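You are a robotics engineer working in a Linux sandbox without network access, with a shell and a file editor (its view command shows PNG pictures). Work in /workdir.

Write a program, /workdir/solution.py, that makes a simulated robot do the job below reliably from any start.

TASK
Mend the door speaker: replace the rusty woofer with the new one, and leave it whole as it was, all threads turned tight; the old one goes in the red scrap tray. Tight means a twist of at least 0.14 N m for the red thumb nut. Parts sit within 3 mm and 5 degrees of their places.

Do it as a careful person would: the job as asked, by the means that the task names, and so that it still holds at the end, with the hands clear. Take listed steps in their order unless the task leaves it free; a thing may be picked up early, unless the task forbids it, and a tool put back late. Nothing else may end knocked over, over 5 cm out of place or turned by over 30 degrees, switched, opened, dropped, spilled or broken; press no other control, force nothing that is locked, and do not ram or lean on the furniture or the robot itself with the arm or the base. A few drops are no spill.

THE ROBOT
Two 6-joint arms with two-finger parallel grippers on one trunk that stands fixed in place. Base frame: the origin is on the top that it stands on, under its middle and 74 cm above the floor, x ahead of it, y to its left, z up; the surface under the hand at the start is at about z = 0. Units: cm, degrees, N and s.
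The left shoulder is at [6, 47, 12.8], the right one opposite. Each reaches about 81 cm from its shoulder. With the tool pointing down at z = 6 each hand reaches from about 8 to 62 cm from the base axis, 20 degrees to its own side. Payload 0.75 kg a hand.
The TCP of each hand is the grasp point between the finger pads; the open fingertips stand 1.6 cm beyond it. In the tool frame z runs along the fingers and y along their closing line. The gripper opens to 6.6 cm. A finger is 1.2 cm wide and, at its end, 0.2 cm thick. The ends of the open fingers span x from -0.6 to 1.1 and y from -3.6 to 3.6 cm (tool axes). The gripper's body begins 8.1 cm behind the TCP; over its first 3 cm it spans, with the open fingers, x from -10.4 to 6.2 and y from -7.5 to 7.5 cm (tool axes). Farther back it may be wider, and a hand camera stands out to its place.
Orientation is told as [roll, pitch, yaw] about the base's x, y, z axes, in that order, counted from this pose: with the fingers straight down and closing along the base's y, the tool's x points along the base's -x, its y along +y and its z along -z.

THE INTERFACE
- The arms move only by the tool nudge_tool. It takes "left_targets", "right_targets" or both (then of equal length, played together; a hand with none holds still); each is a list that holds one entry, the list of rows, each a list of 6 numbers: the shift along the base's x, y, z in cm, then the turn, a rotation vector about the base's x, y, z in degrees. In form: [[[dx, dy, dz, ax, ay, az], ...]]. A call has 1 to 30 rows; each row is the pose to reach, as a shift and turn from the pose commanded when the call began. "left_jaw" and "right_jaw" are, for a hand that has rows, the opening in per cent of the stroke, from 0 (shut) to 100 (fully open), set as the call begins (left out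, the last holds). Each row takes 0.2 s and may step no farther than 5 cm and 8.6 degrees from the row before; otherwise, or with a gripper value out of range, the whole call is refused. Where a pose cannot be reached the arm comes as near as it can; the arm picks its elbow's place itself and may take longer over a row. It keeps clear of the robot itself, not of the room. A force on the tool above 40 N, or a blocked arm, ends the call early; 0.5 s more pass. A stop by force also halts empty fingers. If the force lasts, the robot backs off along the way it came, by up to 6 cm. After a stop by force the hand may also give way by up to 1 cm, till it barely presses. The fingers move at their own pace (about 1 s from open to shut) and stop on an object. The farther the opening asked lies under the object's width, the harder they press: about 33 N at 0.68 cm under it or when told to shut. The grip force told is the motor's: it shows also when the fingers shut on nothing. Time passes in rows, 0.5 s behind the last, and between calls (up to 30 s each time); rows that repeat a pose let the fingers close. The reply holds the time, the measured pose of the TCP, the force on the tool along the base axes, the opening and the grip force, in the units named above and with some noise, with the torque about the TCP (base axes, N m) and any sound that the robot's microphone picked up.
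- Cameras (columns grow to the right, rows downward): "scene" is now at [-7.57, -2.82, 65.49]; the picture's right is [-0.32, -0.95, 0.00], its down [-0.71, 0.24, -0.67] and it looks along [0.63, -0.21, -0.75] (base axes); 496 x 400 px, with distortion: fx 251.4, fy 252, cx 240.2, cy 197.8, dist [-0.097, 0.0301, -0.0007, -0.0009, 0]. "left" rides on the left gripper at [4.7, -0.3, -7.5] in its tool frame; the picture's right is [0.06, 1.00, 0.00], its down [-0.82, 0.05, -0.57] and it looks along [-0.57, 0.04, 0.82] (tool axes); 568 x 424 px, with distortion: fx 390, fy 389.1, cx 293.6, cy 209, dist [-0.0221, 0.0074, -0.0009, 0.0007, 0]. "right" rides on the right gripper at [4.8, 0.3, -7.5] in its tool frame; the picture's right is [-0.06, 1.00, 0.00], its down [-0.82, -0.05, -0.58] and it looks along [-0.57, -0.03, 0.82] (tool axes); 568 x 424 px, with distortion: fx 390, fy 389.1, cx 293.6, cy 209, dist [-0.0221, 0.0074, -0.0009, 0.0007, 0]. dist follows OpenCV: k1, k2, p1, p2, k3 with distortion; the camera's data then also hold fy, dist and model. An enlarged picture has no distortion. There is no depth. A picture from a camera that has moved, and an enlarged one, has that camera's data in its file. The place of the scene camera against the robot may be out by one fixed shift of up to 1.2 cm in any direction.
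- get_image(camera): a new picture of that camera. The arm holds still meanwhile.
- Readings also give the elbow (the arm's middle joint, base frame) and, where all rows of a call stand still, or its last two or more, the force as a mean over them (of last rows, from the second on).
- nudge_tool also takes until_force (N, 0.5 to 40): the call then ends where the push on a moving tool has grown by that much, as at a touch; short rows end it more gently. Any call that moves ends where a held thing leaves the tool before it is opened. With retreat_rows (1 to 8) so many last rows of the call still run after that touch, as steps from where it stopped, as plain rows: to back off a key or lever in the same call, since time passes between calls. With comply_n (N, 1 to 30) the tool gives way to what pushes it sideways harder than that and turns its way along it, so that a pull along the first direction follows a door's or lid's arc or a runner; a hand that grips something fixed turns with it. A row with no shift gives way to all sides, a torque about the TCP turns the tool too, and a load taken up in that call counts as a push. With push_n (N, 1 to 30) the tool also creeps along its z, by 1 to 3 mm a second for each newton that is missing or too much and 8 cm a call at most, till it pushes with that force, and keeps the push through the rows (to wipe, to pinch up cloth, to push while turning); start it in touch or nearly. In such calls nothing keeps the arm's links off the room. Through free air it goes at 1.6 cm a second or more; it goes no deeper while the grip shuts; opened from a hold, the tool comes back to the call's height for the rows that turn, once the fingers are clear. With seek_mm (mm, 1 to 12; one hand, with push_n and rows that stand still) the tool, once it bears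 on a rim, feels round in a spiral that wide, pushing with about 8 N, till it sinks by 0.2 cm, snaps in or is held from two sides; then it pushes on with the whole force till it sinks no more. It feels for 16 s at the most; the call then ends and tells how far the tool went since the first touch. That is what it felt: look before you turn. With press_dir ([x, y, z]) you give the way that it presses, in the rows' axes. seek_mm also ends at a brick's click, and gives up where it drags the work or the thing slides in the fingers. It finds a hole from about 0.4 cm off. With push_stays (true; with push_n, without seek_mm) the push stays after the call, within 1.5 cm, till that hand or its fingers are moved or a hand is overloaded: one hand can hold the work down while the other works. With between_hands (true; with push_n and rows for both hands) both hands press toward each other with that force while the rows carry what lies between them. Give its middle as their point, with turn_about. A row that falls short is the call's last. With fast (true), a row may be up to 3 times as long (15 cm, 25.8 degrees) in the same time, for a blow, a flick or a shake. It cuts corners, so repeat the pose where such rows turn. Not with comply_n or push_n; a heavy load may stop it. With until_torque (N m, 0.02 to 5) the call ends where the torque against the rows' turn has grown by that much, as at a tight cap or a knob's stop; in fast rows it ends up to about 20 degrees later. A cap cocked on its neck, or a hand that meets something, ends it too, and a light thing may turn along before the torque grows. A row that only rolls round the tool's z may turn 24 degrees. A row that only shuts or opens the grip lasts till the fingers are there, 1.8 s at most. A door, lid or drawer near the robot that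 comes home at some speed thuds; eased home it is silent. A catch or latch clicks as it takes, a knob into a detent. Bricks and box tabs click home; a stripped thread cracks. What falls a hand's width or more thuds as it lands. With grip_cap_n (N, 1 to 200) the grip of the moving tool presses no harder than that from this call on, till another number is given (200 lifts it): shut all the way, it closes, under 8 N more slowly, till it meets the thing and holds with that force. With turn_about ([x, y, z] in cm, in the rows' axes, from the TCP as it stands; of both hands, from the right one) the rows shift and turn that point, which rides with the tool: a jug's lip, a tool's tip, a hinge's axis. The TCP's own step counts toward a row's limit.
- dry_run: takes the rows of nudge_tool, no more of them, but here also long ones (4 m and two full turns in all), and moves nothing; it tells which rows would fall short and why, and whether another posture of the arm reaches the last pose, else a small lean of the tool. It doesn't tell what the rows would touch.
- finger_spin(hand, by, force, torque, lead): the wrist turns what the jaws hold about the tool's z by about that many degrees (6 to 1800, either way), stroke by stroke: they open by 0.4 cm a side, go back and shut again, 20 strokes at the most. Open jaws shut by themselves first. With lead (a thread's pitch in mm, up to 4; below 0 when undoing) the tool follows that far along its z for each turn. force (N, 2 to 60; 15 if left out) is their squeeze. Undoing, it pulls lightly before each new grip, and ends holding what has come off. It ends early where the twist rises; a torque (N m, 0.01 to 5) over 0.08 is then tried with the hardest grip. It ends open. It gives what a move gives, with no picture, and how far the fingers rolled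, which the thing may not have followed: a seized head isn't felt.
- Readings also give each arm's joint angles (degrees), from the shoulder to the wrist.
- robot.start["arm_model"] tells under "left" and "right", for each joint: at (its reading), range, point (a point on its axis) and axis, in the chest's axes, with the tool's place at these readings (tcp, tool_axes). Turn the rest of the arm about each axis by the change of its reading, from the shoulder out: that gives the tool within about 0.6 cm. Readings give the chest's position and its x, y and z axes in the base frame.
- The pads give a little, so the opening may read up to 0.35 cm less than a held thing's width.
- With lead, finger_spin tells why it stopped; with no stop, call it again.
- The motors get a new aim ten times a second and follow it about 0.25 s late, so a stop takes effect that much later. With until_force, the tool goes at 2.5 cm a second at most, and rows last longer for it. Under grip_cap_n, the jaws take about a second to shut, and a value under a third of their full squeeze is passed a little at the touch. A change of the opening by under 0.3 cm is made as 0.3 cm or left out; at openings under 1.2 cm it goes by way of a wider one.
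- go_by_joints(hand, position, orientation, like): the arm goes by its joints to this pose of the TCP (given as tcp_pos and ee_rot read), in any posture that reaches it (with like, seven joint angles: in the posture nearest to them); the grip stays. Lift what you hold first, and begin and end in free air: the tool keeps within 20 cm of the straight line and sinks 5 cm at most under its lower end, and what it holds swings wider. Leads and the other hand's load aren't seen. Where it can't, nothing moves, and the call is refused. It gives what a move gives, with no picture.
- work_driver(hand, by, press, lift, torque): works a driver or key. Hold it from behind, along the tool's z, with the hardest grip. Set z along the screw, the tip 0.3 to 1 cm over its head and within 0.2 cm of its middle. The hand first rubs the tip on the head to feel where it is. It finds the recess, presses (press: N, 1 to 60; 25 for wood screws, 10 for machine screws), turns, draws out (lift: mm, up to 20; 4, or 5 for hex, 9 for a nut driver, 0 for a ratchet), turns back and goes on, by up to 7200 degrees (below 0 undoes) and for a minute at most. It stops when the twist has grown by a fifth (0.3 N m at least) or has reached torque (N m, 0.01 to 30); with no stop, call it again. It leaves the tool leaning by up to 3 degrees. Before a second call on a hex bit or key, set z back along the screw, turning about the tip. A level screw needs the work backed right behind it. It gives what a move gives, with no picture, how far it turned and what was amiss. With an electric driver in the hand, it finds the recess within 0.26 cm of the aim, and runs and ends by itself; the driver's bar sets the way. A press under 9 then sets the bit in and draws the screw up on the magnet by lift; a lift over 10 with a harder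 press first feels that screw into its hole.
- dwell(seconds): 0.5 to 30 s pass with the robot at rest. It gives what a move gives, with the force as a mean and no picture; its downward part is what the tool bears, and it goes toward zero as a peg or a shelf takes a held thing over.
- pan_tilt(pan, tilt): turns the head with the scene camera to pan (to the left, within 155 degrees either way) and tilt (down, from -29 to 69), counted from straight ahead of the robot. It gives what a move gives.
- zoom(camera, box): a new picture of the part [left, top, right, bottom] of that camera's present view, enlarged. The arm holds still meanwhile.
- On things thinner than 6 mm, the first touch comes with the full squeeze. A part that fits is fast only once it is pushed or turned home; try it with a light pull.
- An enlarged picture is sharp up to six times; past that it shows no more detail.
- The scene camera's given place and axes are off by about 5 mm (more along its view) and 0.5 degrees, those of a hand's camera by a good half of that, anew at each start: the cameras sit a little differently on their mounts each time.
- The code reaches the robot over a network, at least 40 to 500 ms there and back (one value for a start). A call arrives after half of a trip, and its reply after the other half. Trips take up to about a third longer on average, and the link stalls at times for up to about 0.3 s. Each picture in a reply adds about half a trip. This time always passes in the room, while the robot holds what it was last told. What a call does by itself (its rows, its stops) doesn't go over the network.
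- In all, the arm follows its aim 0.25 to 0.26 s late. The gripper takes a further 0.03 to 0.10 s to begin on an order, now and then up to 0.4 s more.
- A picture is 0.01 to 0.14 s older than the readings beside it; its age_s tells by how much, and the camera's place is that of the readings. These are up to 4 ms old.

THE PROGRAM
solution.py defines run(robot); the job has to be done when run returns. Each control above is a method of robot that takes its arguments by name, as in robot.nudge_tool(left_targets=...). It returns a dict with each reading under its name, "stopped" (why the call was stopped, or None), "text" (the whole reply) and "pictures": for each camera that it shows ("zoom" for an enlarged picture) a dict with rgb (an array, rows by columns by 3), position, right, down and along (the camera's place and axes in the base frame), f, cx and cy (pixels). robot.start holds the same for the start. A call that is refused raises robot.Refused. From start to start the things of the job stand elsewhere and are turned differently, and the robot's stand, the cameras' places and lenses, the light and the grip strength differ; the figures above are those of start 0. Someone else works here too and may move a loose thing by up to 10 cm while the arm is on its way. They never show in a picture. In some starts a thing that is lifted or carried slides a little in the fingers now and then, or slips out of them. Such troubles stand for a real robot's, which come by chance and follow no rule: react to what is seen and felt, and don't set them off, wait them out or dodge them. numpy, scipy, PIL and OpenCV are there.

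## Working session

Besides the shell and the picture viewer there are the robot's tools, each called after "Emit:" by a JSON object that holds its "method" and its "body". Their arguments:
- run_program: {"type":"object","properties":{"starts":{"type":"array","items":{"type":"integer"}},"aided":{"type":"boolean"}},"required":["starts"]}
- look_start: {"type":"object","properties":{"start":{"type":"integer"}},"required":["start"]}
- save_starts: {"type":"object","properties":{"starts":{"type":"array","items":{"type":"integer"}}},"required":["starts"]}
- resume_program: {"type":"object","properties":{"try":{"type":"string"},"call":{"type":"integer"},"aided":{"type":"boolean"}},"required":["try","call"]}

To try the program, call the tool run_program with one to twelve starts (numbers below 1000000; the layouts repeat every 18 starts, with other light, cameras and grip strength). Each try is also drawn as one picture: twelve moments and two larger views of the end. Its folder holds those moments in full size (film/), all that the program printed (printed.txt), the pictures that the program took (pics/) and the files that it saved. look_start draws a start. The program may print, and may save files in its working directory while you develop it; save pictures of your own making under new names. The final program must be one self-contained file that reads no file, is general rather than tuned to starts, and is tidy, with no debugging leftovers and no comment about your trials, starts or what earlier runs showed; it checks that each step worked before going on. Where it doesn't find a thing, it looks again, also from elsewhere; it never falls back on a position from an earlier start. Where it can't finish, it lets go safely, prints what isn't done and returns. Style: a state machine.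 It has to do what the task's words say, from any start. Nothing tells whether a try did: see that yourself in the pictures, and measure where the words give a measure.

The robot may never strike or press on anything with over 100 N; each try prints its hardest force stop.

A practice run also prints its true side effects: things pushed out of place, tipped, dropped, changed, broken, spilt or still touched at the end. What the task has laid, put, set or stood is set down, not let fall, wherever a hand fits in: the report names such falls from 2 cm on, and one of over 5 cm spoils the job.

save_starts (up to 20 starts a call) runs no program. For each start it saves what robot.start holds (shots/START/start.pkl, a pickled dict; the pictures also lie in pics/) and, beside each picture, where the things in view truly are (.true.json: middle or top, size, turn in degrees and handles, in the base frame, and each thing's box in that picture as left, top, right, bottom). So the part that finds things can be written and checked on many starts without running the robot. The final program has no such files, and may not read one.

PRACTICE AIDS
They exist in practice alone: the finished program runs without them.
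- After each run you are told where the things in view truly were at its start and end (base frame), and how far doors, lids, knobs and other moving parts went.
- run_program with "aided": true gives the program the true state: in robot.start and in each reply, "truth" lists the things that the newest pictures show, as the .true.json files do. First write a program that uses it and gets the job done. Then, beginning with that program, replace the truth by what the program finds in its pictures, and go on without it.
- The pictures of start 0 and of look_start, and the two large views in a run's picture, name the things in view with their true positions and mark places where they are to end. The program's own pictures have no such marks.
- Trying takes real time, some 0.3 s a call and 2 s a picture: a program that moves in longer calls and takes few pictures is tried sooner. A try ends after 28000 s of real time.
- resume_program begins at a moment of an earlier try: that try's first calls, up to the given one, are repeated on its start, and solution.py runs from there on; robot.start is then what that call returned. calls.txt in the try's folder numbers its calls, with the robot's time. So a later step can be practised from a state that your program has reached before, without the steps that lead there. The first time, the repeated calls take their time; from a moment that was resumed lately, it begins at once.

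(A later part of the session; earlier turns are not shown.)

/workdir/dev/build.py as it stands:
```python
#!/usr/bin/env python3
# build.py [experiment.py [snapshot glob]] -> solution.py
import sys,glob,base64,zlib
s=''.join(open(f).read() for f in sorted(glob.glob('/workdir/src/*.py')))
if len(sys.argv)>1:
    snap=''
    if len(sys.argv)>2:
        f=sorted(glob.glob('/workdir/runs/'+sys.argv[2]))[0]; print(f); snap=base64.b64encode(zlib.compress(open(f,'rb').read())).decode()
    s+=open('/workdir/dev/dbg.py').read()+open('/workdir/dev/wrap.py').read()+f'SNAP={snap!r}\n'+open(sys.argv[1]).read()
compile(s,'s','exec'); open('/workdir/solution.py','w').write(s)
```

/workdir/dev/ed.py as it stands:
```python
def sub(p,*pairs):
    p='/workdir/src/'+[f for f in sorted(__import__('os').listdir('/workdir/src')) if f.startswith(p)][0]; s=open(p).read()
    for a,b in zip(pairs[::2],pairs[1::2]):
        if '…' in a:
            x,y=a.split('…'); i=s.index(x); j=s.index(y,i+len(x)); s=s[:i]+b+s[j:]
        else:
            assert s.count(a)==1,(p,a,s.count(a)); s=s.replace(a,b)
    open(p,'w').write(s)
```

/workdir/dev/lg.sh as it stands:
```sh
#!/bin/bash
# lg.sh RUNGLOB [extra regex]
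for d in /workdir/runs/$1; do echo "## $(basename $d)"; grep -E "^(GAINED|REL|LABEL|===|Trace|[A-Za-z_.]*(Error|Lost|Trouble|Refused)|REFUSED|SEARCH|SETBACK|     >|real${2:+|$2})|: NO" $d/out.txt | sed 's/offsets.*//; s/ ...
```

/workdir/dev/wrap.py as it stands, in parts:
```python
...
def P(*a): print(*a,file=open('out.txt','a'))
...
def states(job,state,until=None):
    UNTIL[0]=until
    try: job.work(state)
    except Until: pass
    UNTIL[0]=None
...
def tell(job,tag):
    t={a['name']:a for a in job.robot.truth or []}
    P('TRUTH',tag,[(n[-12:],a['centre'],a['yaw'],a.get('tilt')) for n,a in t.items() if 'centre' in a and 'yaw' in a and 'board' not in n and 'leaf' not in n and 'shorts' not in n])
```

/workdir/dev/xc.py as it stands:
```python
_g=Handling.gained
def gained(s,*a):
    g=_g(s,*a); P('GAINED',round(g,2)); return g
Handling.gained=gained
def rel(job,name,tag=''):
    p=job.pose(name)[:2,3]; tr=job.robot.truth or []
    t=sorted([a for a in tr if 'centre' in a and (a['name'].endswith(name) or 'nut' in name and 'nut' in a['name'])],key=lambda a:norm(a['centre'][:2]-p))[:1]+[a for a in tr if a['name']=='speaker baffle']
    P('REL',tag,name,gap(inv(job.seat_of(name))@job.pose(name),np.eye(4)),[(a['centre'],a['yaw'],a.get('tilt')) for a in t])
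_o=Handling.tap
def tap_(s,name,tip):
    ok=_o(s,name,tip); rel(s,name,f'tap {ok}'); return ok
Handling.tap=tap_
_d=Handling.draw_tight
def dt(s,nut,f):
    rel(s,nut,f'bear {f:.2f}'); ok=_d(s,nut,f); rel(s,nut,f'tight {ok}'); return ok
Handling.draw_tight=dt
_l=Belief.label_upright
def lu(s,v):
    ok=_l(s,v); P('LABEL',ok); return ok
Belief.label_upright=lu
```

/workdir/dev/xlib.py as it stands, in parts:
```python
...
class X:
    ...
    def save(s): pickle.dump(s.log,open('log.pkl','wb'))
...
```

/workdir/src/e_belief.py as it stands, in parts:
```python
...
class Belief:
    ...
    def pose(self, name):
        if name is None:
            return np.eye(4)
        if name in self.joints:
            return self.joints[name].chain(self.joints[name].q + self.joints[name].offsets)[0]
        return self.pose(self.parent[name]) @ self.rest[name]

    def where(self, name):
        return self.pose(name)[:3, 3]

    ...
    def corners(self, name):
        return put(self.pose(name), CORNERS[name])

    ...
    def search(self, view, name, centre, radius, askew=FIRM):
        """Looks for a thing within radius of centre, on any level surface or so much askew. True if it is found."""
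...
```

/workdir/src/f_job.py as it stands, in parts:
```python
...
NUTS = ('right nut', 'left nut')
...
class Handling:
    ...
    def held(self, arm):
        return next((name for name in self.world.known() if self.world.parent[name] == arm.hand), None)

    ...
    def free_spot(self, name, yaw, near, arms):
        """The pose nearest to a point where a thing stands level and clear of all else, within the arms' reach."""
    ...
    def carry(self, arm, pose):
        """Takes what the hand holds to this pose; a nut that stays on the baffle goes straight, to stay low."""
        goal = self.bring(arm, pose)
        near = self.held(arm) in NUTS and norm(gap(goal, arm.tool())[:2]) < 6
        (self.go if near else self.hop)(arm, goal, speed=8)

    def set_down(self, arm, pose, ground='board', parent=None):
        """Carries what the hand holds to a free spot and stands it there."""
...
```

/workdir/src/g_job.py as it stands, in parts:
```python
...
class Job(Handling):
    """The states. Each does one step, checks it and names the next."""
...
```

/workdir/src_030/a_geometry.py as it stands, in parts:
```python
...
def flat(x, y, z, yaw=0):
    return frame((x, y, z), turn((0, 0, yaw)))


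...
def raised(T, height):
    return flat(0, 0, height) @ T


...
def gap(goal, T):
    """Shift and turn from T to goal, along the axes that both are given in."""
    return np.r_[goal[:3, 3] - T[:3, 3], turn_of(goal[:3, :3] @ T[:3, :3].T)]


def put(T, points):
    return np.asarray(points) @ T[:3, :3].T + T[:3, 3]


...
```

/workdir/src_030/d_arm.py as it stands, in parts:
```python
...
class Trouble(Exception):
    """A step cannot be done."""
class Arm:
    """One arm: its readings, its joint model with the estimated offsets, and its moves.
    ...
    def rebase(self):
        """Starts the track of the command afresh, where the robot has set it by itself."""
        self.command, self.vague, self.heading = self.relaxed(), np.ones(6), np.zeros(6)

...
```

```bash
cd /workdir && cat > dev/heights.py <<'EOF'
#!/usr/bin/env python3
# highest TCP with a load, per state
import sys,glob,re
for f in sorted(sum((glob.glob(f'/workdir/runs/{g}/out.txt') for g in sys.argv[1:]),[])):
    D={}; state=''; path=[]
    for l in open(f):
        if l.startswith('==='): state=l.split()[1]
        m=re.search(r' p \[([^]]*)\].* w ([\d.]+) ([\d.]+)',l)
        if m and float(m[3])>15 and float(m[2])>0.8:
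            p=[float(v) for v in m[1].split(',')]; D[state]=max(D.get(state,0),p[2])
            if state=='fetch': path.append([round(v) for v in p])
    print(f.split('/')[-2],{k:round(v,1) for k,v in D.items() if k in('fetch','park_cover','scrap','seat','close','park_nut','start_nut')},path[:1],path[-1:])
EOF
python3 dev/heights.py '029*' '030*'
```

```text
029_start10 {'fetch': 7.2, 'park_cover': 18.6, 'park_nut': 9.2, 'scrap': 12.9, 'seat': 13.5, 'start_nut': 9.4, 'close': 18.3} [[39, 12, 6]] [[14, 0, 5]]
029_start11 {'fetch': 11.6, 'park_cover': 18.6, 'park_nut': 8.7, 'scrap': 12.7, 'seat': 13.6, 'start_nut': 9.0, 'close': 18.4} [[35, 10, 6]] [[15, 0, 4]]
029_start12 {'fetch': 7.0, 'park_cover': 18.6, 'park_nut': 8.8, 'scrap': 12.8, 'seat': 12.9, 'start_nut': 9.3, 'close': 18.7} [[33, 6, 6]] [[23, 6, 6]]
029_start13 {'fetch': 18.1, 'park_cover': 18.7, 'park_nut': 8.9, 'scrap': 12.9, 'seat': 13.6, 'start_nut': 9.5, 'close': 18.5} [[38, 14, 6]] [[14, 2, 5]]
029_start14 {'fetch': 6.7, 'park_cover': 18.5, 'park_nut': 8.7, 'scrap': 12.8, 'seat': 13.0, 'start_nut': 9.1, 'close': 18.3} [[37, 13, 5]] [[24, 5, 5]]
029_start15 {'fetch': 7.2, 'park_cover': 18.4, 'park_nut': 8.8, 'scrap': 12.6, 'seat': 12.7, 'start_nut': 9.3, 'close': 18.4} [[35, 6, 6]] [[23, 5, 6]]
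029_start2 {'fetch': 17.9, 'park_cover': 18.2, 'park_nut': 8.6, 'scrap': 12.7, 'seat': 13.3, 'start_nut': 8.9, 'close': 18.4} [[38, 6, 6]] [[14, 0, 5]]
029_start4 {'fetch': 6.9, 'park_cover': 18.3, 'park_nut': 8.6, 'scrap': 12.6, 'seat': 12.6, 'start_nut': 9.1, 'close': 18.2} [[29, 12, 6]] [[23, 6, 6]]
029_start5 {'fetch': 7.3, 'park_cover': 18.4, 'park_nut': 8.7, 'scrap': 12.7, 'seat': 12.5, 'start_nut': 8.9, 'close': 18.4} [[28, 11, 6]] [[23, 5, 6]]
029_start6 {'fetch': 12.1, 'park_cover': 18.2, 'park_nut': 8.6, 'scrap': 12.7, 'seat': 13.3, 'start_nut': 9.2, 'close': 18.6} [[37, 7, 6]] [[14, 0, 5]]
029_start8 {'fetch': 17.8, 'park_cover': 18.3, 'park_nut': 8.5, 'scrap': 12.8, 'seat': 13.3, 'start_nut': 9.0, 'close': 18.2} [[32, 11, 6]] [[15, 3, 5]]
029_start9 {'fetch': 7.0, 'park_cover': 18.4, 'park_nut': 9.0, 'scrap': 12.8, 'seat': 13.6, 'start_nut': 9.3, 'close': 18.5} [[38, 11, 5]] [[14, 0, 4]]
030_start16 {'fetch': 11.6, 'park_cover': 18.3, 'park_nut': 8.9, 'scrap': 12.8, 'seat': 14.0, 'start_nut': 9.2, 'close': 18.4} [[31, 8, 6]] [[15, 0, 5]]
030_start17 {'fetch': 7.4, 'park_cover': 18.6, 'park_nut': 8.5, 'scrap': 13.0, 'seat': 12.5, 'start_nut': 9.0, 'close': 18.5} [[30, 11, 6]] [[23, 5, 6]]
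030_start18 {'fetch': 7.0, 'park_cover': 18.0, 'park_nut': 8.3, 'scrap': 12.4, 'seat': 13.3, 'start_nut': 8.7, 'close': 18.6} [[36, 12, 6]] [[15, 0, 4]]
030_start19 {'fetch': 7.2, 'park_cover': 18.6, 'park_nut': 8.8, 'scrap': 12.8, 'seat': 12.9, 'start_nut': 9.0, 'close': 18.4} [[33, 10, 6]] [[24, 6, 6]]
030_start20 {'fetch': 17.6, 'park_cover': 18.4, 'park_nut': 8.8, 'scrap': 12.7, 'seat': 13.1, 'start_nut': 9.0, 'close': 18.2} [[37, 6, 6]] [[14, 0, 5]]
030_start21 {'fetch': 7.3, 'park_cover': 18.3, 'park_nut': 8.7, 'scrap': 12.8, 'seat': 13.3, 'start_nut': 9.1, 'close': 18.3} [[34, 13, 6]] [[16, 1, 5]]
030_start22 {'fetch': 7.0, 'park_cover': 18.2, 'park_nut': 8.7, 'scrap': 12.7, 'seat': 12.4, 'start_nut': 9.1, 'close': 18.3} [[29, 12, 6]] [[24, 6, 6]]
030_start23 {'fetch': 7.5, 'park_cover': 18.5, 'park_nut': 8.5, 'scrap': 12.8, 'seat': 12.5, 'start_nut': 9.2, 'close': 18.5} [[28, 11, 6]] [[22, 5, 6]]
030_start24 {'fetch': 11.7, 'park_cover': 18.4, 'park_nut': 8.8, 'scrap': 12.7, 'seat': 13.4, 'start_nut': 9.0, 'close': 18.4} [[37, 7, 6]] [[14, 0, 5]]
030_start25 {'fetch': 11.5, 'park_cover': 18.0, 'park_nut': 8.5, 'scrap': 12.7, 'seat': 13.4, 'start_nut': 8.7, 'close': 18.1} [[37, 18, 6]] [[15, 2, 4]]
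030_start26 {'fetch': 17.9, 'park_cover': 18.2, 'park_nut': 8.5, 'scrap': 12.7, 'seat': 13.6, 'start_nut': 9.2, 'close': 18.4} [[32, 11, 6]] [[15, 3, 5]]
030_start27 {'fetch': 6.9, 'park_cover': 18.6, 'park_nut': 8.9, 'scrap': 12.9, 'seat': 13.7, 'start_nut': 9.5, 'close': 18.5} [[38, 11, 5]] [[15, 0, 4]]
```

```bash
cd /workdir && cat > /tmp/e4.py <<'EOF'
import sys; sys.path.insert(0,'/workdir/dev')
from ed import sub
sub('g','''        """The left hand stands the new woofer where the right one reaches it."""''',
'''        """The left hand takes the new woofer round the speaker, keeping low, to where the right one reaches it."""''',
"        self.set_down(left, self.free_spot(name, yaw, put(self.pose('baffle'), (-15, 0, 0)), (left, self.right)))\n",
"""        spot = self.free_spot(name, yaw, put(self.pose('baffle'), (-15, 0, 0)), (left, self.right))
        self.carry(left, flat(spot[0, 3], max(spot[1, 3], self.where(name)[1]), self.where(name)[2], yaw))
        self.set_down(left, spot)
""")
EOF
python3 /tmp/e4.py
cat > dev/xi.py <<'EOF'
# drops made on purpose, to practise the recovery
import zlib as _z
INJ=dict(rng=None,done=[],job=None,state='')
_follow=Arm.follow
def follow_(s,poses,jaw=None,**k):
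    job=INJ['job']; load=job and job.held(s); st=INJ['state']
    if load and jaw is None and not k and s.squeeze>10 and INJ['done'].count(st)<1 and len(INJ['done'])<MOST and st in ODDS:
        path=norm(gap(poses[-1],s.command)[:3]); low=job.world.corners(load)[:,2].min()
        if path>2.0 and INJ['rng'].random()<ODDS[st]*min(path/8,1):
            n=INJ['rng'].integers(1,len(poses)+1); _follow(s,poses[:n]+poses[n-1:n]); INJ['done'].append(st)
            P('INJECT',st,load,'at',job.where(load),'call',s.robot.n)
            _follow(s,[s.command]*4,jaw=s.width+1.3); 
            if job.world.corners(load)[:,2].min()<6 or load in NUTS or load=='cover': _follow(s,[raised(s.command,z) for z in (1,2,3,3,3)])
            _follow(s,[s.command]*6,jaw=0); s.rebase()
            raise Trouble('injected drop')
    return _follow(s,poses,jaw,**k)
Arm.follow=follow_
def track(name,f):
    def g(s): INJ['state']=name; return f(s)
    return g
for _n in [n for n in vars(Job) if not n.startswith('_') and n not in('work','ledge','snapped')]: setattr(Job,_n,track(_n,getattr(Job,_n)))
_rec=Job.recover
def rec_(s):
    m=s.missing; r=_rec(s); tell(s,'recovered'); return r
Job.recover=rec_
def experiment(job,state):
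    INJ['job']=job; INJ['rng']=np.random.default_rng(_z.crc32(job.robot.start['pictures']['scene']['rgb'].tobytes())); states(job,state)
EOF
(grep -v "^def experiment" dev/xc.py; echo "MOST=3; ODDS={'fetch':0.15,'park_cover':0.25,'scrap':0.25,'seat':0.25,'close':0.25}"; cat dev/xi.py) > dev/x9.py
sed -i 's/GAINED|REL/GAINED|INJECT|TRUTH|REL/' dev/lg.sh
python3 dev/build.py dev/x9.py
```

```text
(no output)
```

Emit:
{"method": "run_program", "body": {"starts": [28,29,30,31,32,33,34,35,36,37,38,39], "aided": true}}

```text
start 28: the program ran to its end; ended at 986 s after 635 calls; force stops 0; side effects: none; picture: runs/031_start28/film.png
truly, at the start (base frame, cm): new woofer middle [39.4, 12.3, 3.6], turned 81.0 degrees; grey splash cover middle [33.8, -14.8, 8.1], turned -90.0 degrees; scrap top [37.8, -39.1, 1.6], turned -90.0 degrees; speaker baffle middle [33.8, -14.8, 3.5], turned -90.0 degrees; green work shorts middle [33.2, 33.1, 3.4], its own corners (two of the hem, then the upper outer ends) [[32.2, 28.5, 0.1], [45.1, 29.4, 0.1], [45.0, 39.9, 0.5], [30.2, 42.4, 0.2]], the middle of its top edge [40.8, 35.1, 0.1], 18% lying open; red scrap tray middle [37.8, -39.1, 2.6], turned -90.0 degrees; green work board middle [35.8, -14.8, 0.6], turned -90.0 degrees; speaker leaflet middle [62.3, -9.7, 13.3], turned -88.0 degrees
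truly, at the end (base frame, cm): new woofer middle [33.5, -14.9, 6.7], turned -89.0 degrees; grey splash cover middle [33.6, -14.9, 8.1], turned -89.0 degrees; rusty woofer middle [37.9, -39.2, 4.0], turned -90.0 degrees; scrap top [37.9, -39.1, 1.6], turned -90.0 degrees; green work shorts middle [33.2, 33.1, 3.4], its own corners (two of the hem, then the upper outer ends) [[32.2, 28.5, 0.1], [45.1, 29.4, 0.1], [45.0, 39.9, 0.5], [30.2, 42.4, 0.2]], the middle of its top edge [40.8, 35.1, 0.1], 18% lying open; red scrap tray middle [37.9, -39.1, 2.6], turned -90.0 degrees; speaker baffle middle [33.6, -14.9, 3.5], turned -89.0 degrees; green work board middle [35.8, -14.8, 0.6], turned -90.0 degrees
Setback in fetch: stopped in row 5 (left hand): the held thing left the tool; the commanded pose is now the measured one
Setback in fetch: injected drop
Setback in seat: injected drop
Setback in seat: the new woofer is not where it was
Setback in close: injected drop
The speaker is mended.

start 29: the program ran to its end; ended at 332 s after 167 calls; force stops 0; side effects: none; picture: runs/031_start29/film.png
truly, at the start (base frame, cm): new woofer middle [35.4, 10.4, 3.6], turned -63.0 degrees; grey splash cover middle [33.8, -14.8, 8.1], turned -90.0 degrees; scrap top [37.8, -39.1, 1.6], turned -90.0 degrees; red scrap tray middle [37.8, -39.1, 2.6], turned -90.0 degrees; speaker baffle middle [33.8, -14.8, 3.5], turned -90.0 degrees; green work board middle [35.8, -14.8, 0.6], turned -90.0 degrees; green work shorts middle [33.2, 33.1, 3.4], its own corners (two of the hem, then the upper outer ends) [[32.2, 28.5, 0.1], [45.1, 29.4, 0.1], [45.0, 39.8, 0.5], [30.2, 42.4, 0.2]], the middle of its top edge [40.8, 35.1, 0.1], 18% lying open; speaker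 leaflet middle [62.6, -16.6, 13.3], turned -89.0 degrees
truly, at the end (base frame, cm): new woofer middle [14.4, -0.2, 2.4], turned -90.0 degrees; grey splash cover middle [33.0, -15.6, 8.7], turned -90.0 degrees; scrap top [37.8, -39.1, 1.6], turned -90.0 degrees; green work shorts middle [33.2, 33.1, 3.4], its own corners (two of the hem, then the upper outer ends) [[32.2, 28.5, 0.1], [45.1, 29.4, 0.1], [45.0, 39.8, 0.5], [30.2, 42.4, 0.2]], the middle of its top edge [40.8, 35.1, 0.1], 18% lying open; red scrap tray middle [37.8, -39.1, 2.6], turned -90.0 degrees; speaker baffle middle [33.8, -14.9, 3.5], turned -90.0 degrees; green work board middle [35.8, -14.8, 0.6], turned -90.0 degrees
Setback in fetch: injected drop
Setback in park_cover: injected drop
Setback in uncover: the baffle is not where it was
Setback in uncover: the baffle is not where it was
Setback in uncover: the baffle is not where it was
Setback in uncover: the baffle is not where it was
Setback in uncover: the baffle is not where it was
Not done: rusty woofer in the tray, new woofer on the baffle, right nut tight, left nut tight, cover back on

start 30: the program ran to its end; ended at 1469 s after 595 calls; force stops 0; side effects: none; picture: runs/031_start30/film.png
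truly, at the start (base frame, cm): new woofer middle [33.4, 6.0, 3.6], turned 26.0 degrees; grey splash cover middle [28.8, -14.8, 8.1], turned -90.0 degrees; scrap top [32.8, -39.1, 1.6], turned -90.0 degrees; red scrap tray middle [32.8, -39.1, 2.6], turned -90.0 degrees; green work shorts middle [28.2, 33.1, 3.4], its own corners (two of the hem, then the upper outer ends) [[27.2, 28.5, 0.1], [40.1, 29.4, 0.1], [40.0, 39.9, 0.5], [25.2, 42.4, 0.2]], the middle of its top edge [35.8, 35.1, 0.1], 18% lying open; speaker baffle middle [28.8, -14.8, 3.5], turned -90.0 degrees; speaker leaflet middle [56.8, -14.9, 13.3], turned -90.0 degrees; green work board middle [30.8, -14.8, 0.6], turned -90.0 degrees
truly, at the end (base frame, cm): new woofer middle [25.4, -1.9, 5.8], turned 159.0 degrees; red thumb nut middle [33.6, -8.0, 5.6], turned 16.0 degrees; red thumb nut middle [33.5, -21.5, 5.6], turned 6.0 degrees; grey splash cover middle [8.9, -22.9, 3.8], turned 90.0 degrees; rusty woofer middle [33.0, -39.3, 4.0], turned -90.0 degrees; scrap top [32.8, -39.1, 1.6], turned -90.0 degrees; green work shorts middle [28.2, 33.1, 3.4], its own corners (two of the hem, then the upper outer ends) [[27.2, 28.5, 0.1], [40.1, 29.4, 0.1], [40.0, 39.9, 0.5], [25.2, 42.4, 0.2]], the middle of its top edge [35.8, 35.1, 0.1], 18% lying open; red scrap tray middle [32.8, -39.1, 2.6], turned -90.0 degrees; speaker baffle middle [28.8, -14.8, 3.5], turned -90.0 degrees; green work board middle [30.8, -14.8, 0.6], turned -90.0 degrees; speaker leaflet middle [56.8, -14.9, 13.3], turned -90.0 degrees
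Setback in seat: injected drop
Setback in recover: stopped in row 14 (right hand): the arm was blocked (upper arm on something outside); the commanded pose is now the measured one
Setback in recover: stopped in row 14 (right hand): the arm was blocked (upper arm on something outside); the commanded pose is now the measured one
Setback in recover: stopped in row 14 (right hand): the arm was blocked (upper arm on something outside); the commanded pose is now the measured one
Setback in recover: stopped in row 14 (right hand): the arm was blocked (upper arm on something outside); the commanded pose is now the measured one
Setback in recover: stopped in row 14 (right hand): the arm was blocked (upper arm on something outside); the commanded pose is now the measured one
Not done: new woofer on the baffle, right nut tight, left nut tight, cover back on

start 31: the program ran to its end; ended at 950 s after 584 calls; force stops 0; side effects: none; picture: runs/031_start31/film.png
truly, at the start (base frame, cm): new woofer middle [37.7, 13.9, 3.6], turned -150.0 degrees; grey splash cover middle [33.8, -9.8, 8.1], turned -90.0 degrees; scrap top [37.8, -34.1, 1.6], turned -90.0 degrees; speaker baffle middle [33.8, -9.8, 3.5], turned -90.0 degrees; red scrap tray middle [37.8, -34.1, 2.6], turned -90.0 degrees; green work board middle [35.8, -9.8, 0.6], turned -90.0 degrees; speaker leaflet middle [62.4, -13.2, 13.3], turned -91.0 degrees; green work shorts middle [33.2, 38.1, 3.4], its own corners (two of the hem, then the upper outer ends) [[32.2, 33.5, 0.1], [45.1, 34.4, 0.1], [45.0, 44.8, 0.5], [30.2, 47.4, 0.2]], the middle of its top edge [40.8, 40.1, 0.1], 18% lying open
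truly, at the end (base frame, cm): new woofer middle [33.4, -10.3, 6.7], turned -92.0 degrees; grey splash cover middle [33.4, -10.2, 8.1], turned -91.0 degrees; rusty woofer middle [37.6, -34.1, 4.0], turned -92.0 degrees; scrap top [37.8, -34.1, 1.6], turned -90.0 degrees; green work shorts middle [33.2, 38.1, 3.4], its own corners (two of the hem, then the upper outer ends) [[32.2, 33.5, 0.1], [45.1, 34.4, 0.1], [45.0, 44.8, 0.5], [30.2, 47.4, 0.2]], the middle of its top edge [40.8, 40.1, 0.1], 18% lying open; red scrap tray middle [37.8, -34.1, 2.6], turned -90.0 degrees; speaker baffle middle [33.4, -10.2, 3.5], turned -92.0 degrees; green work board middle [35.8, -9.8, 0.6], turned -90.0 degrees
Setback in fetch: injected drop
Setback in scrap: injected drop
Setback in seat: injected drop
The speaker is mended.

start 32: the program ran to its end; ended at 236 s after 129 calls; force stops 0; side effects: none; picture: runs/031_start32/film.png
truly, at the start (base frame, cm): new woofer middle [36.2, 12.5, 3.6], turned -171.0 degrees; grey splash cover middle [28.8, -14.8, 8.1], turned -90.0 degrees; scrap top [32.8, -39.1, 1.6], turned -90.0 degrees; red scrap tray middle [32.8, -39.1, 2.6], turned -90.0 degrees; green work shorts middle [28.2, 33.1, 3.4], its own corners (two of the hem, then the upper outer ends) [[27.2, 28.5, 0.1], [40.1, 29.4, 0.1], [40.0, 39.9, 0.5], [25.2, 42.4, 0.2]], the middle of its top edge [35.8, 35.1, 0.1], 18% lying open; speaker baffle middle [28.8, -14.8, 3.5], turned -90.0 degrees; green work board middle [30.8, -14.8, 0.6], turned -90.0 degrees; speaker leaflet middle [56.9, -10.3, 13.3], turned -91.0 degrees
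truly, at the end (base frame, cm): new woofer middle [23.5, 5.2, 3.6], turned -90.0 degrees; red thumb nut middle [28.7, -8.2, 5.8], turned -91.0 degrees; red thumb nut middle [28.6, -21.8, 5.8], turned -91.0 degrees; grey splash cover middle [18.9, -15.2, 7.9], turned -6.0 degrees; rusty woofer middle [28.7, -15.0, 6.7], turned -91.0 degrees; scrap top [32.8, -39.1, 1.6], turned -90.0 degrees; green work shorts middle [28.2, 33.1, 3.4], its own corners (two of the hem, then the upper outer ends) [[27.2, 28.5, 0.1], [40.1, 29.4, 0.1], [40.0, 39.9, 0.5], [25.2, 42.4, 0.2]], the middle of its top edge [35.8, 35.1, 0.1], 18% lying open; red scrap tray middle [32.8, -39.1, 2.6], turned -90.0 degrees; speaker baffle middle [28.7, -15.0, 3.5], turned -91.0 degrees; green work board middle [30.8, -14.8, 0.6], turned -90.0 degrees
Setback in park_cover: injected drop
Setback in park_cover: the cover is not where it was
Setback in park_cover: the cover is not where it was
Setback in park_cover: the cover is not where it was
Setback in park_cover: the cover is not where it was
Not done: rusty woofer in the tray, new woofer on the baffle, right nut tight, left nut tight, cover back on

start 33: the program ran to its end; ended at 545 s after 324 calls; force stops 0; side effects: none; picture: runs/031_start33/film.png
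truly, at the start (base frame, cm): new woofer middle [35.6, 6.3, 3.6], turned -150.0 degrees; grey splash cover middle [28.8, -14.8, 8.1], turned -90.0 degrees; scrap top [32.8, -39.1, 1.6], turned -90.0 degrees; red scrap tray middle [32.8, -39.1, 2.6], turned -90.0 degrees; green work shorts middle [28.2, 33.1, 3.4], its own corners (two of the hem, then the upper outer ends) [[27.2, 28.5, 0.1], [40.1, 29.4, 0.1], [40.0, 39.9, 0.5], [25.2, 42.4, 0.2]], the middle of its top edge [35.8, 35.1, 0.1], 18% lying open; speaker baffle middle [28.8, -14.8, 3.5], turned -90.0 degrees; green work board middle [30.8, -14.8, 0.6], turned -90.0 degrees; speaker leaflet middle [57.4, -14.4, 13.3], turned -88.0 degrees
truly, at the end (base frame, cm): new woofer middle [23.7, 5.7, 3.6], turned -90.0 degrees; red thumb nut middle [33.4, -8.1, 5.6], turned 12.0 degrees; red thumb nut middle [33.5, -21.6, 5.6], turned 2.0 degrees; grey splash cover middle [8.3, -22.6, 3.8], turned 90.0 degrees; rusty woofer middle [31.9, -35.1, 5.4], turned -88.0 degrees; scrap top [32.8, -39.1, 1.6], turned -90.0 degrees; green work shorts middle [28.2, 33.1, 3.4], its own corners (two of the hem, then the upper outer ends) [[27.2, 28.5, 0.1], [40.1, 29.4, 0.1], [40.0, 39.9, 0.5], [25.2, 42.4, 0.2]], the middle of its top edge [35.8, 35.1, 0.1], 18% lying open; red scrap tray middle [32.8, -39.1, 2.6], turned -90.0 degrees; speaker baffle middle [28.8, -14.9, 3.5], turned -90.0 degrees; green work board middle [30.8, -14.8, 0.6], turned -90.0 degrees
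Setback in fetch: injected drop
Setback in scrap: injected drop
Setback in scrap: the rusty woofer is not where it was
Setback in scrap: the rusty woofer is not where it was
Setback in scrap: the rusty woofer is not where it was
Setback in scrap: the rusty woofer is not where it was
Not done: rusty woofer in the tray, new woofer on the baffle, right nut tight, left nut tight, cover back on

start 34: the program ran to its end; ended at 987 s after 642 calls; force stops 0; side effects: none; picture: runs/031_start34/film.png
truly, at the start (base frame, cm): new woofer middle [31.3, 8.3, 3.6], turned -56.0 degrees; grey splash cover middle [33.8, -14.8, 8.1], turned -90.0 degrees; scrap top [37.8, -39.1, 1.6], turned -90.0 degrees; red scrap tray middle [37.8, -39.1, 2.6], turned -90.0 degrees; green work shorts middle [33.2, 33.1, 3.4], its own corners (two of the hem, then the upper outer ends) [[32.2, 28.5, 0.1], [45.1, 29.4, 0.1], [45.0, 39.8, 0.5], [30.2, 42.4, 0.2]], the middle of its top edge [40.8, 35.1, 0.1], 18% lying open; speaker baffle middle [33.8, -14.8, 3.5], turned -90.0 degrees; green work board middle [35.8, -14.8, 0.6], turned -90.0 degrees; speaker leaflet middle [62.3, -14.3, 13.3], turned -91.0 degrees
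truly, at the end (base frame, cm): new woofer middle [33.3, -15.1, 6.7], turned -90.0 degrees; grey splash cover middle [33.3, -15.1, 8.1], turned -90.0 degrees; rusty woofer middle [37.8, -39.2, 4.0], turned -90.0 degrees; scrap top [37.8, -39.1, 1.6], turned -90.0 degrees; green work shorts middle [33.2, 33.1, 3.4], its own corners (two of the hem, then the upper outer ends) [[32.2, 28.5, 0.1], [45.1, 29.4, 0.1], [45.0, 39.8, 0.5], [30.2, 42.4, 0.2]], the middle of its top edge [40.8, 35.1, 0.1], 18% lying open; red scrap tray middle [37.8, -39.1, 2.6], turned -90.0 degrees; speaker baffle middle [33.3, -15.1, 3.5], turned -90.0 degrees; green work board middle [35.8, -14.8, 0.6], turned -90.0 degrees
Setback in seat: injected drop
Setback in seat: the new woofer is not where it was
Setback in close: injected drop
The speaker is mended.

start 35: the program ran to its end; ended at 857 s after 548 calls; force stops 0; side effects: none; picture: runs/031_start35/film.png
truly, at the start (base frame, cm): new woofer middle [37.2, 8.1, 3.6], turned 116.0 degrees; grey splash cover middle [28.8, -14.8, 8.1], turned -90.0 degrees; scrap top [32.8, -39.1, 1.6], turned -90.0 degrees; green work shorts middle [28.2, 33.1, 3.4], its own corners (two of the hem, then the upper outer ends) [[27.2, 28.5, 0.1], [40.1, 29.4, 0.1], [40.0, 39.8, 0.5], [25.2, 42.4, 0.2]], the middle of its top edge [35.8, 35.1, 0.1], 18% lying open; red scrap tray middle [32.8, -39.1, 2.6], turned -90.0 degrees; speaker baffle middle [28.8, -14.8, 3.5], turned -90.0 degrees; green work board middle [30.8, -14.8, 0.6], turned -90.0 degrees
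truly, at the end (base frame, cm): new woofer middle [28.3, -15.3, 6.7], turned -91.0 degrees; grey splash cover middle [28.3, -15.3, 8.1], turned -92.0 degrees; rusty woofer middle [33.2, -39.1, 4.0], turned -91.0 degrees; scrap top [32.8, -39.0, 1.6], turned -90.0 degrees; green work shorts middle [28.2, 33.1, 3.4], its own corners (two of the hem, then the upper outer ends) [[27.2, 28.5, 0.1], [40.1, 29.4, 0.1], [40.0, 39.8, 0.5], [25.2, 42.4, 0.2]], the middle of its top edge [35.8, 35.1, 0.1], 18% lying open; red scrap tray middle [32.8, -39.0, 2.6], turned -90.0 degrees; speaker baffle middle [28.3, -15.3, 3.5], turned -92.0 degrees; green work board middle [30.8, -14.7, 0.6], turned -90.0 degrees
Setback in fetch: the new woofer is not where it was
Setback in fetch: injected drop
Setback in close: injected drop
The speaker is mended.

start 36: the program ran to its end; ended at 806 s after 504 calls; force stops 0; side effects: none; picture: runs/031_start36/film.png
truly, at the start (base frame, cm): new woofer middle [35.9, 11.7, 3.6], turned -9.0 degrees; grey splash cover middle [33.8, -14.8, 8.1], turned -90.0 degrees; scrap top [37.8, -39.1, 1.6], turned -90.0 degrees; red scrap tray middle [37.8, -39.1, 2.6], turned -90.0 degrees; speaker baffle middle [33.8, -14.8, 3.5], turned -90.0 degrees; green work board middle [35.8, -14.8, 0.6], turned -90.0 degrees; green work shorts middle [33.2, 33.1, 3.4], its own corners (two of the hem, then the upper outer ends) [[32.2, 28.5, 0.1], [45.1, 29.4, 0.1], [45.0, 39.9, 0.5], [30.2, 42.4, 0.2]], the middle of its top edge [40.8, 35.1, 0.1], 18% lying open; speaker leaflet middle [63.2, -11.2, 13.3], turned -90.0 degrees
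truly, at the end (base frame, cm): new woofer middle [15.2, 0.0, 2.4], turned 90.0 degrees; red thumb nut middle [38.5, -8.0, 5.6], turned 4.0 degrees; red thumb nut middle [36.2, -15.5, 3.8], turned -82.0 degrees; grey splash cover middle [13.4, -23.1, 3.8], turned -90.0 degrees; rusty woofer middle [38.5, -37.3, 4.0], turned -66.0 degrees; scrap top [37.8, -39.1, 1.6], turned -90.0 degrees; green work shorts middle [33.2, 33.1, 3.4], its own corners (two of the hem, then the upper outer ends) [[32.2, 28.5, 0.1], [45.1, 29.4, 0.1], [45.0, 39.9, 0.5], [30.2, 42.4, 0.2]], the middle of its top edge [40.8, 35.1, 0.1], 18% lying open; red scrap tray middle [37.8, -39.1, 2.6], turned -90.0 degrees; speaker baffle middle [33.8, -14.8, 3.5], turned -90.0 degrees; green work board middle [35.8, -14.8, 0.6], turned -90.0 degrees
Setback in fetch: injected drop
Setback in scrap: injected drop
Setback in scrap: stopped in row 5 (right hand): the held thing left the tool; the commanded pose is now the measured one
Setback in recover: stopped in row 17 (right hand): the arm was blocked (upper arm on something outside); the commanded pose is now the measured one
Setback in recover: stopped in row 17 (right hand): the arm was blocked (upper arm on something outside); the commanded pose is now the measured one
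Setback in recover: stopped in row 17 (right hand): the arm was blocked (upper arm on something outside); the commanded pose is now the measured one
Setback in recover: the right arm does not follow
Setback in recover: stopped in row 17 (right hand): the arm was blocked (upper arm on something outside); the commanded pose is now the measured one
Not done: rusty woofer in the tray, new woofer on the baffle, right nut tight, left nut tight, cover back on

start 37: the program ran to its end; ended at 759 s after 453 calls; force stops 0; side effects: none; picture: runs/031_start37/film.png
truly, at the start (base frame, cm): new woofer middle [32.2, 9.3, 3.6], turned -44.0 degrees; grey splash cover middle [28.8, -14.8, 8.1], turned -90.0 degrees; scrap top [32.8, -39.1, 1.6], turned -90.0 degrees; speaker baffle middle [28.8, -14.8, 3.5], turned -90.0 degrees; green work board middle [30.8, -14.8, 0.6], turned -90.0 degrees; speaker leaflet middle [57.2, -8.3, 13.3], turned -89.0 degrees; red scrap tray middle [32.8, -39.1, 2.6], turned -90.0 degrees; green work shorts middle [28.2, 33.1, 3.4], its own corners (two of the hem, then the upper outer ends) [[27.2, 28.5, 0.1], [40.1, 29.4, 0.1], [40.0, 39.9, 0.5], [25.2, 42.4, 0.2]], the middle of its top edge [35.8, 35.1, 0.1], 18% lying open
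truly, at the end (base frame, cm): new woofer middle [28.8, -14.9, 6.7], turned -90.0 degrees; red thumb nut middle [33.5, -8.2, 5.6], turned 10.0 degrees; red thumb nut middle [33.8, -20.0, 5.3], turned 41.0 degrees; grey splash cover middle [8.8, -22.6, 3.8], turned 90.0 degrees; rusty woofer middle [32.8, -39.1, 4.0], turned -100.0 degrees; scrap top [32.8, -39.1, 1.6], turned -90.0 degrees; green work shorts middle [28.2, 33.1, 3.4], its own corners (two of the hem, then the upper outer ends) [[27.2, 28.5, 0.1], [40.1, 29.4, 0.1], [40.0, 39.9, 0.5], [25.2, 42.4, 0.2]], the middle of its top edge [35.8, 35.1, 0.1], 18% lying open; red scrap tray middle [32.8, -39.1, 2.6], turned -90.0 degrees; speaker baffle middle [28.7, -14.9, 3.5], turned -90.0 degrees; green work board middle [30.8, -14.8, 0.6], turned -90.0 degrees
Setback in scrap: injected drop
Setback in scrap: the rusty woofer is not where it was
Setback in seat: injected drop
Setback in start_nut: the right nut is not where it was
Setback in start_nut: the right nut is not where it was
Setback in start_nut: the right nut is not where it was
Setback in start_nut: the right nut is not where it was
Setback in start_nut: the right nut is not where it was
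Not done: right nut tight, left nut tight, cover back on

start 38: the program ran to its end; ended at 1048 s after 599 calls; force stops 0; side effects: none; picture: runs/031_start38/film.png
truly, at the start (base frame, cm): new woofer middle [37.7, 5.8, 3.6], turned 78.0 degrees; grey splash cover middle [33.8, -14.8, 8.1], turned -90.0 degrees; scrap top [37.8, -39.1, 1.6], turned -90.0 degrees; speaker baffle middle [33.8, -14.8, 3.5], turned -90.0 degrees; green work board middle [35.8, -14.8, 0.6], turned -90.0 degrees; red scrap tray middle [37.8, -39.1, 2.6], turned -90.0 degrees; green work shorts middle [33.2, 33.1, 3.4], its own corners (two of the hem, then the upper outer ends) [[32.2, 28.5, 0.1], [45.1, 29.4, 0.1], [45.0, 39.8, 0.5], [30.2, 42.4, 0.2]], the middle of its top edge [40.8, 35.1, 0.1], 18% lying open; speaker leaflet middle [62.8, -14.5, 13.3], turned -92.0 degrees
truly, at the end (base frame, cm): new woofer middle [33.9, -14.9, 6.7], turned -91.0 degrees; grey splash cover middle [33.8, -14.9, 8.1], turned -91.0 degrees; rusty woofer middle [38.1, -39.2, 4.0], turned -91.0 degrees; scrap top [37.8, -39.1, 1.6], turned -90.0 degrees; green work shorts middle [33.2, 33.1, 3.4], its own corners (two of the hem, then the upper outer ends) [[32.2, 28.5, 0.1], [45.1, 29.4, 0.1], [45.0, 39.8, 0.5], [30.2, 42.4, 0.2]], the middle of its top edge [40.8, 35.1, 0.1], 18% lying open; red scrap tray middle [37.8, -39.1, 2.6], turned -90.0 degrees; speaker baffle middle [33.8, -14.9, 3.5], turned -91.0 degrees; green work board middle [35.8, -14.8, 0.6], turned -90.0 degrees
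Setback in fetch: injected drop
Setback in park_cover: stopped in row 5 (right hand): the held thing left the tool; the commanded pose is now the measured one
Setback in park_cover: injected drop
Setback in scrap: injected drop
The speaker is mended.

start 39: the program ran to its end; ended at 988 s after 581 calls; force stops 0; side effects: none; picture: runs/031_start39/film.png
truly, at the start (base frame, cm): new woofer middle [33.6, 11.7, 3.6], turned -26.0 degrees; grey splash cover middle [33.8, -14.8, 8.1], turned -90.0 degrees; scrap top [37.8, -39.1, 1.6], turned -90.0 degrees; red scrap tray middle [37.8, -39.1, 2.6], turned -90.0 degrees; speaker baffle middle [33.8, -14.8, 3.5], turned -90.0 degrees; green work board middle [35.8, -14.8, 0.6], turned -90.0 degrees; green work shorts middle [33.2, 33.1, 3.4], its own corners (two of the hem, then the upper outer ends) [[32.2, 28.5, 0.1], [45.1, 29.4, 0.1], [45.0, 39.8, 0.5], [30.2, 42.4, 0.2]], the middle of its top edge [40.8, 35.1, 0.1], 18% lying open; speaker leaflet middle [62.8, -13.8, 13.3], turned -90.0 degrees
truly, at the end (base frame, cm): new woofer middle [33.7, -14.8, 6.7], turned -91.0 degrees; grey splash cover middle [33.7, -14.9, 8.1], turned -91.0 degrees; rusty woofer middle [38.0, -39.2, 4.0], turned -90.0 degrees; scrap top [37.8, -39.1, 1.6], turned -90.0 degrees; green work shorts middle [33.2, 33.1, 3.4], its own corners (two of the hem, then the upper outer ends) [[32.2, 28.5, 0.1], [45.1, 29.4, 0.1], [45.0, 39.8, 0.5], [30.2, 42.4, 0.2]], the middle of its top edge [40.8, 35.1, 0.1], 18% lying open; red scrap tray middle [37.8, -39.1, 2.6], turned -90.0 degrees; speaker baffle middle [33.7, -14.9, 3.5], turned -91.0 degrees; green work board middle [35.8, -14.8, 0.6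], turned -90.0 degrees
Setback in park_cover: injected drop
Setback in seat: injected drop
Setback in close: injected drop
The speaker is mended.
```

```bash
cd /workdir && cat > dev/rec.sh <<'EOF'
#!/bin/bash
# rec.sh RUNGLOB: drops and what followed
for d in /workdir/runs/$1; do echo "## $(basename $d)"; python3 - $d <<'P'
import sys,re
on=0; n=0
for l in open(sys.argv[1]+'/out.txt'):
    if l.startswith(('INJECT','SETBACK')): on=9
    if on>0 and re.match(r'INJECT|SETBACK|SEARCH|TRUTH|   see|Trace',l):
        if l.startswith('TRUTH'):
            l='TRUTH '+' '.join(re.findall(r"\('[^']*(?:%s)'[^)]*\)"%last.split()[-1],l))
        m=re.match(r'SEARCH \d+ \w+ ([a-z ]+) ',l)
        if m: last=m[1].strip()
        l=re.sub(r' d\[[^]]*\]','',l); l=re.sub(' +',' ',l.strip())
        if 'injected drop' in l or 'board: NO 0/0' in l: continue
        on-=1; n+=1
        if n<int(__import__('os').environ.get('N',30)): print(l[:150])
    elif l.startswith('===') and l.split()[1] in('undo','tighten','inspect'): on=0
P
done
EOF
chmod +x dev/rec.sh; sed -i 's/^on=0; n=0/on=0; n=0; last="zzz"/' dev/rec.sh; N=24 dev/rec.sh '031_start29'; N=24 dev/rec.sh '031_start32';  N=16 dev/rec.sh '031_start30'
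```

```text
## 031_start29
INJECT fetch new woofer at [34.78 10.28 2.61] call 45
see 54 scene new woofer: ok 294/307 -> [ 34.74 10.29 1.28 -0. 0.13 -63.39]
SEARCH 54 scene new woofer True [ 34.74 10.29 1.28 -0. 0.13 -63.39]
TRUTH ('new woofer', [35.4, 10.4, 3.6], -63.0, 0)
see 57 left new woofer: ok 259/272 -> [ 34.78 10.28 1.23 0.13 0.06 -63.29]
see 57 left board: ok 47/47 -> [ 35.21 -14.86 -0. -0. -0.01 -90.01]
see 59 left new woofer: ok 224/241 -> [ 34.78 10.28 1.23 0.18 0.05 -63.29]
see 59 left board: ok 41/41 -> [ 35.22 -14.86 -0. -0. -0.01 -90.02]
see 65 left new woofer: ok 183/190 -> left hand [-0.02 0.01 4.44 -0.09 0.13 90.05]
see 65 left board: ok 33/33 -> [ 35.22 -14.86 -0. -0. -0.01 -90.02]
INJECT park_cover cover at [ 32.95 -15.37 6.83] call 106
see 115 scene cover: ok 383/426 -> [ 32.54 -15.51 4.98 3.8 -0.3 -89.58]
SEARCH 115 scene cover True [ 32.54 -15.51 4.98 3.8 -0.3 -89.58]
TRUTH ('splash cover', [33.0, -15.6, 8.7], -90.0, 3)
see 119 left baffle: NO 144/301 144/301 -> [ 33.24 -14.91 1.2 0.01 -0.02 -90.12]
SETBACK uncover Lost('the baffle is not where it was') call 119
see 126 scene baffle: ok 619/747 -> [ 33.21 -14.92 1.2 -0.01 0. -90.14]
SEARCH 126 scene baffle True [ 33.21 -14.92 1.2 -0.01 0. -90.14]
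TRUTH ('eaker baffle', [33.8, -14.9, 3.5], -90.0, 0)
see 130 left baffle: NO 145/301 143/301 -> [ 33.21 -14.92 1.2 -0.01 0. -90.14]
SETBACK uncover Lost('the baffle is not where it was') call 130
see 137 scene baffle: ok 619/747 -> [ 33.26 -14.92 1.2 -0. -0. -90.13]
SEARCH 137 scene baffle True [ 33.26 -14.92 1.2 -0. -0. -90.13]
## 031_start32
INJECT park_cover cover at [ 20.72 -18.86 10.48] call 87
see 94 scene cover: ok 226/313 -> [ 19.6 -15.54 4.28 -0.06 -14.9 -5.66]
SEARCH 94 scene cover True [ 19.6 -15.54 4.28 -0.06 -14.9 -5.66]
TRUTH ('splash cover', [18.9, -15.2, 7.9], -6.0, 30)
see 97 right cover: NO 39/125 50/127 -> [ 19.6 -15.54 4.28 -0.06 -14.9 -5.66]
SETBACK park_cover Lost('the cover is not where it was') call 97
see 103 scene cover: ok 205/313 -> [ 19.59 -15.56 4.24 -0.13 -14.75 -5.64]
SEARCH 103 scene cover True [ 19.59 -15.56 4.24 -0.13 -14.75 -5.64]
TRUTH ('splash cover', [18.9, -15.2, 7.9], -6.0, 30)
see 106 right cover: NO 38/117 45/126 -> [ 19.59 -15.56 4.24 -0.13 -14.75 -5.64]
SETBACK park_cover Lost('the cover is not where it was') call 106
see 112 scene cover: ok 220/313 -> [ 19.57 -15.54 4.31 -0.05 -15.36 -5.67]
SEARCH 112 scene cover True [ 19.57 -15.54 4.31 -0.05 -15.36 -5.67]
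TRUTH ('splash cover', [18.9, -15.2, 7.9], -6.0, 30)
see 116 right cover: NO 42/118 49/127 -> [ 19.57 -15.54 4.31 -0.05 -15.36 -5.67]
SETBACK park_cover Lost('the cover is not where it was') call 116
see 122 scene cover: ok 212/313 -> [ 19.57 -15.55 4.27 -0.07 -15.05 -5.66]
SEARCH 122 scene cover True [ 19.57 -15.55 4.27 -0.07 -15.05 -5.66]
TRUTH ('splash cover', [18.9, -15.2, 7.9], -6.0, 30)
see 126 right cover: NO 43/120 43/126 -> [ 19.57 -15.55 4.27 -0.07 -15.05 -5.66]
SETBACK park_cover Lost('the cover is not where it was') call 126
## 031_start30
INJECT seat new woofer at [25.33 -2.86 7.93] call 292
SEARCH 300 scene new woofer False
SEARCH 302 right new woofer False
SEARCH 305 scene new woofer False
SEARCH 307 right new woofer False
SEARCH 310 scene new woofer False
SEARCH 312 right new woofer False
SEARCH 315 scene new woofer False
SEARCH 317 right new woofer False
SEARCH 320 scene new woofer False
SETBACK recover Trouble('stopped in row 14 (right hand): the arm was blocked (upper arm on something outside); the commanded pose is now the measured 
SEARCH 359 scene new woofer False
SEARCH 361 right new woofer False
SEARCH 364 scene new woofer False
SEARCH 366 right new woofer False
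```

```bash
cd /workdir && cat dev/ov.py; python3 dev/ov.py 031_start29 2 600 115 119 && cp /tmp/m.png /tmp/m1.png; python3 dev/ov.py 031_start32 2 600 94 97 && cp /tmp/m.png /tmp/m2.png; python3 dev/ov.py 031_start30 2 600 300 302 && cp /tmp/m.png /tmp/m3.png; python3 -c "
from PIL import Image; import numpy as np
Image.fromarray(np.vstack([np.array(Image.open(f'/tmp/m{i}.png').convert('RGB')) for i in (1,2,3)])).save('/tmp/m.png')"
```

```text
#!/usr/bin/env python3
# ov.py RUNGLOB cols width ids... -> /tmp/m.png   (ids: n, a-b)
import sys,glob,numpy as np,cv2
cols,w=int(sys.argv[2]),int(sys.argv[3]); ims=[]
for run in sorted(glob.glob('/workdir/runs/'+sys.argv[1])):
    for f in sorted(glob.glob(run+'/ov/*.jpg'),key=lambda f:int(f.split('/')[-1].split('_')[0])):
        n=int(f.split('/')[-1].split('_')[0])
        if any(int(a.split('-')[0])<=n<=int(a.split('-')[-1]) for a in sys.argv[4:]):
            im=cv2.resize(cv2.imread(f),(w,w*424//568),interpolation=cv2.INTER_AREA); cv2.putText(im,run.split('/')[-1][4:]+' '+f.split('/')[-1][:-4],(3,14),0,0.5,(0,255,255)); ims.append(im)
print(len(ims)); ims+=[ims[0]*0]*(-len(ims)%cols)
cv2.imwrite('/tmp/m.png',np.vstack([np.hstack(ims[i:i+cols]) for i in range(0,len(ims),cols)]))
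2
2
2
```

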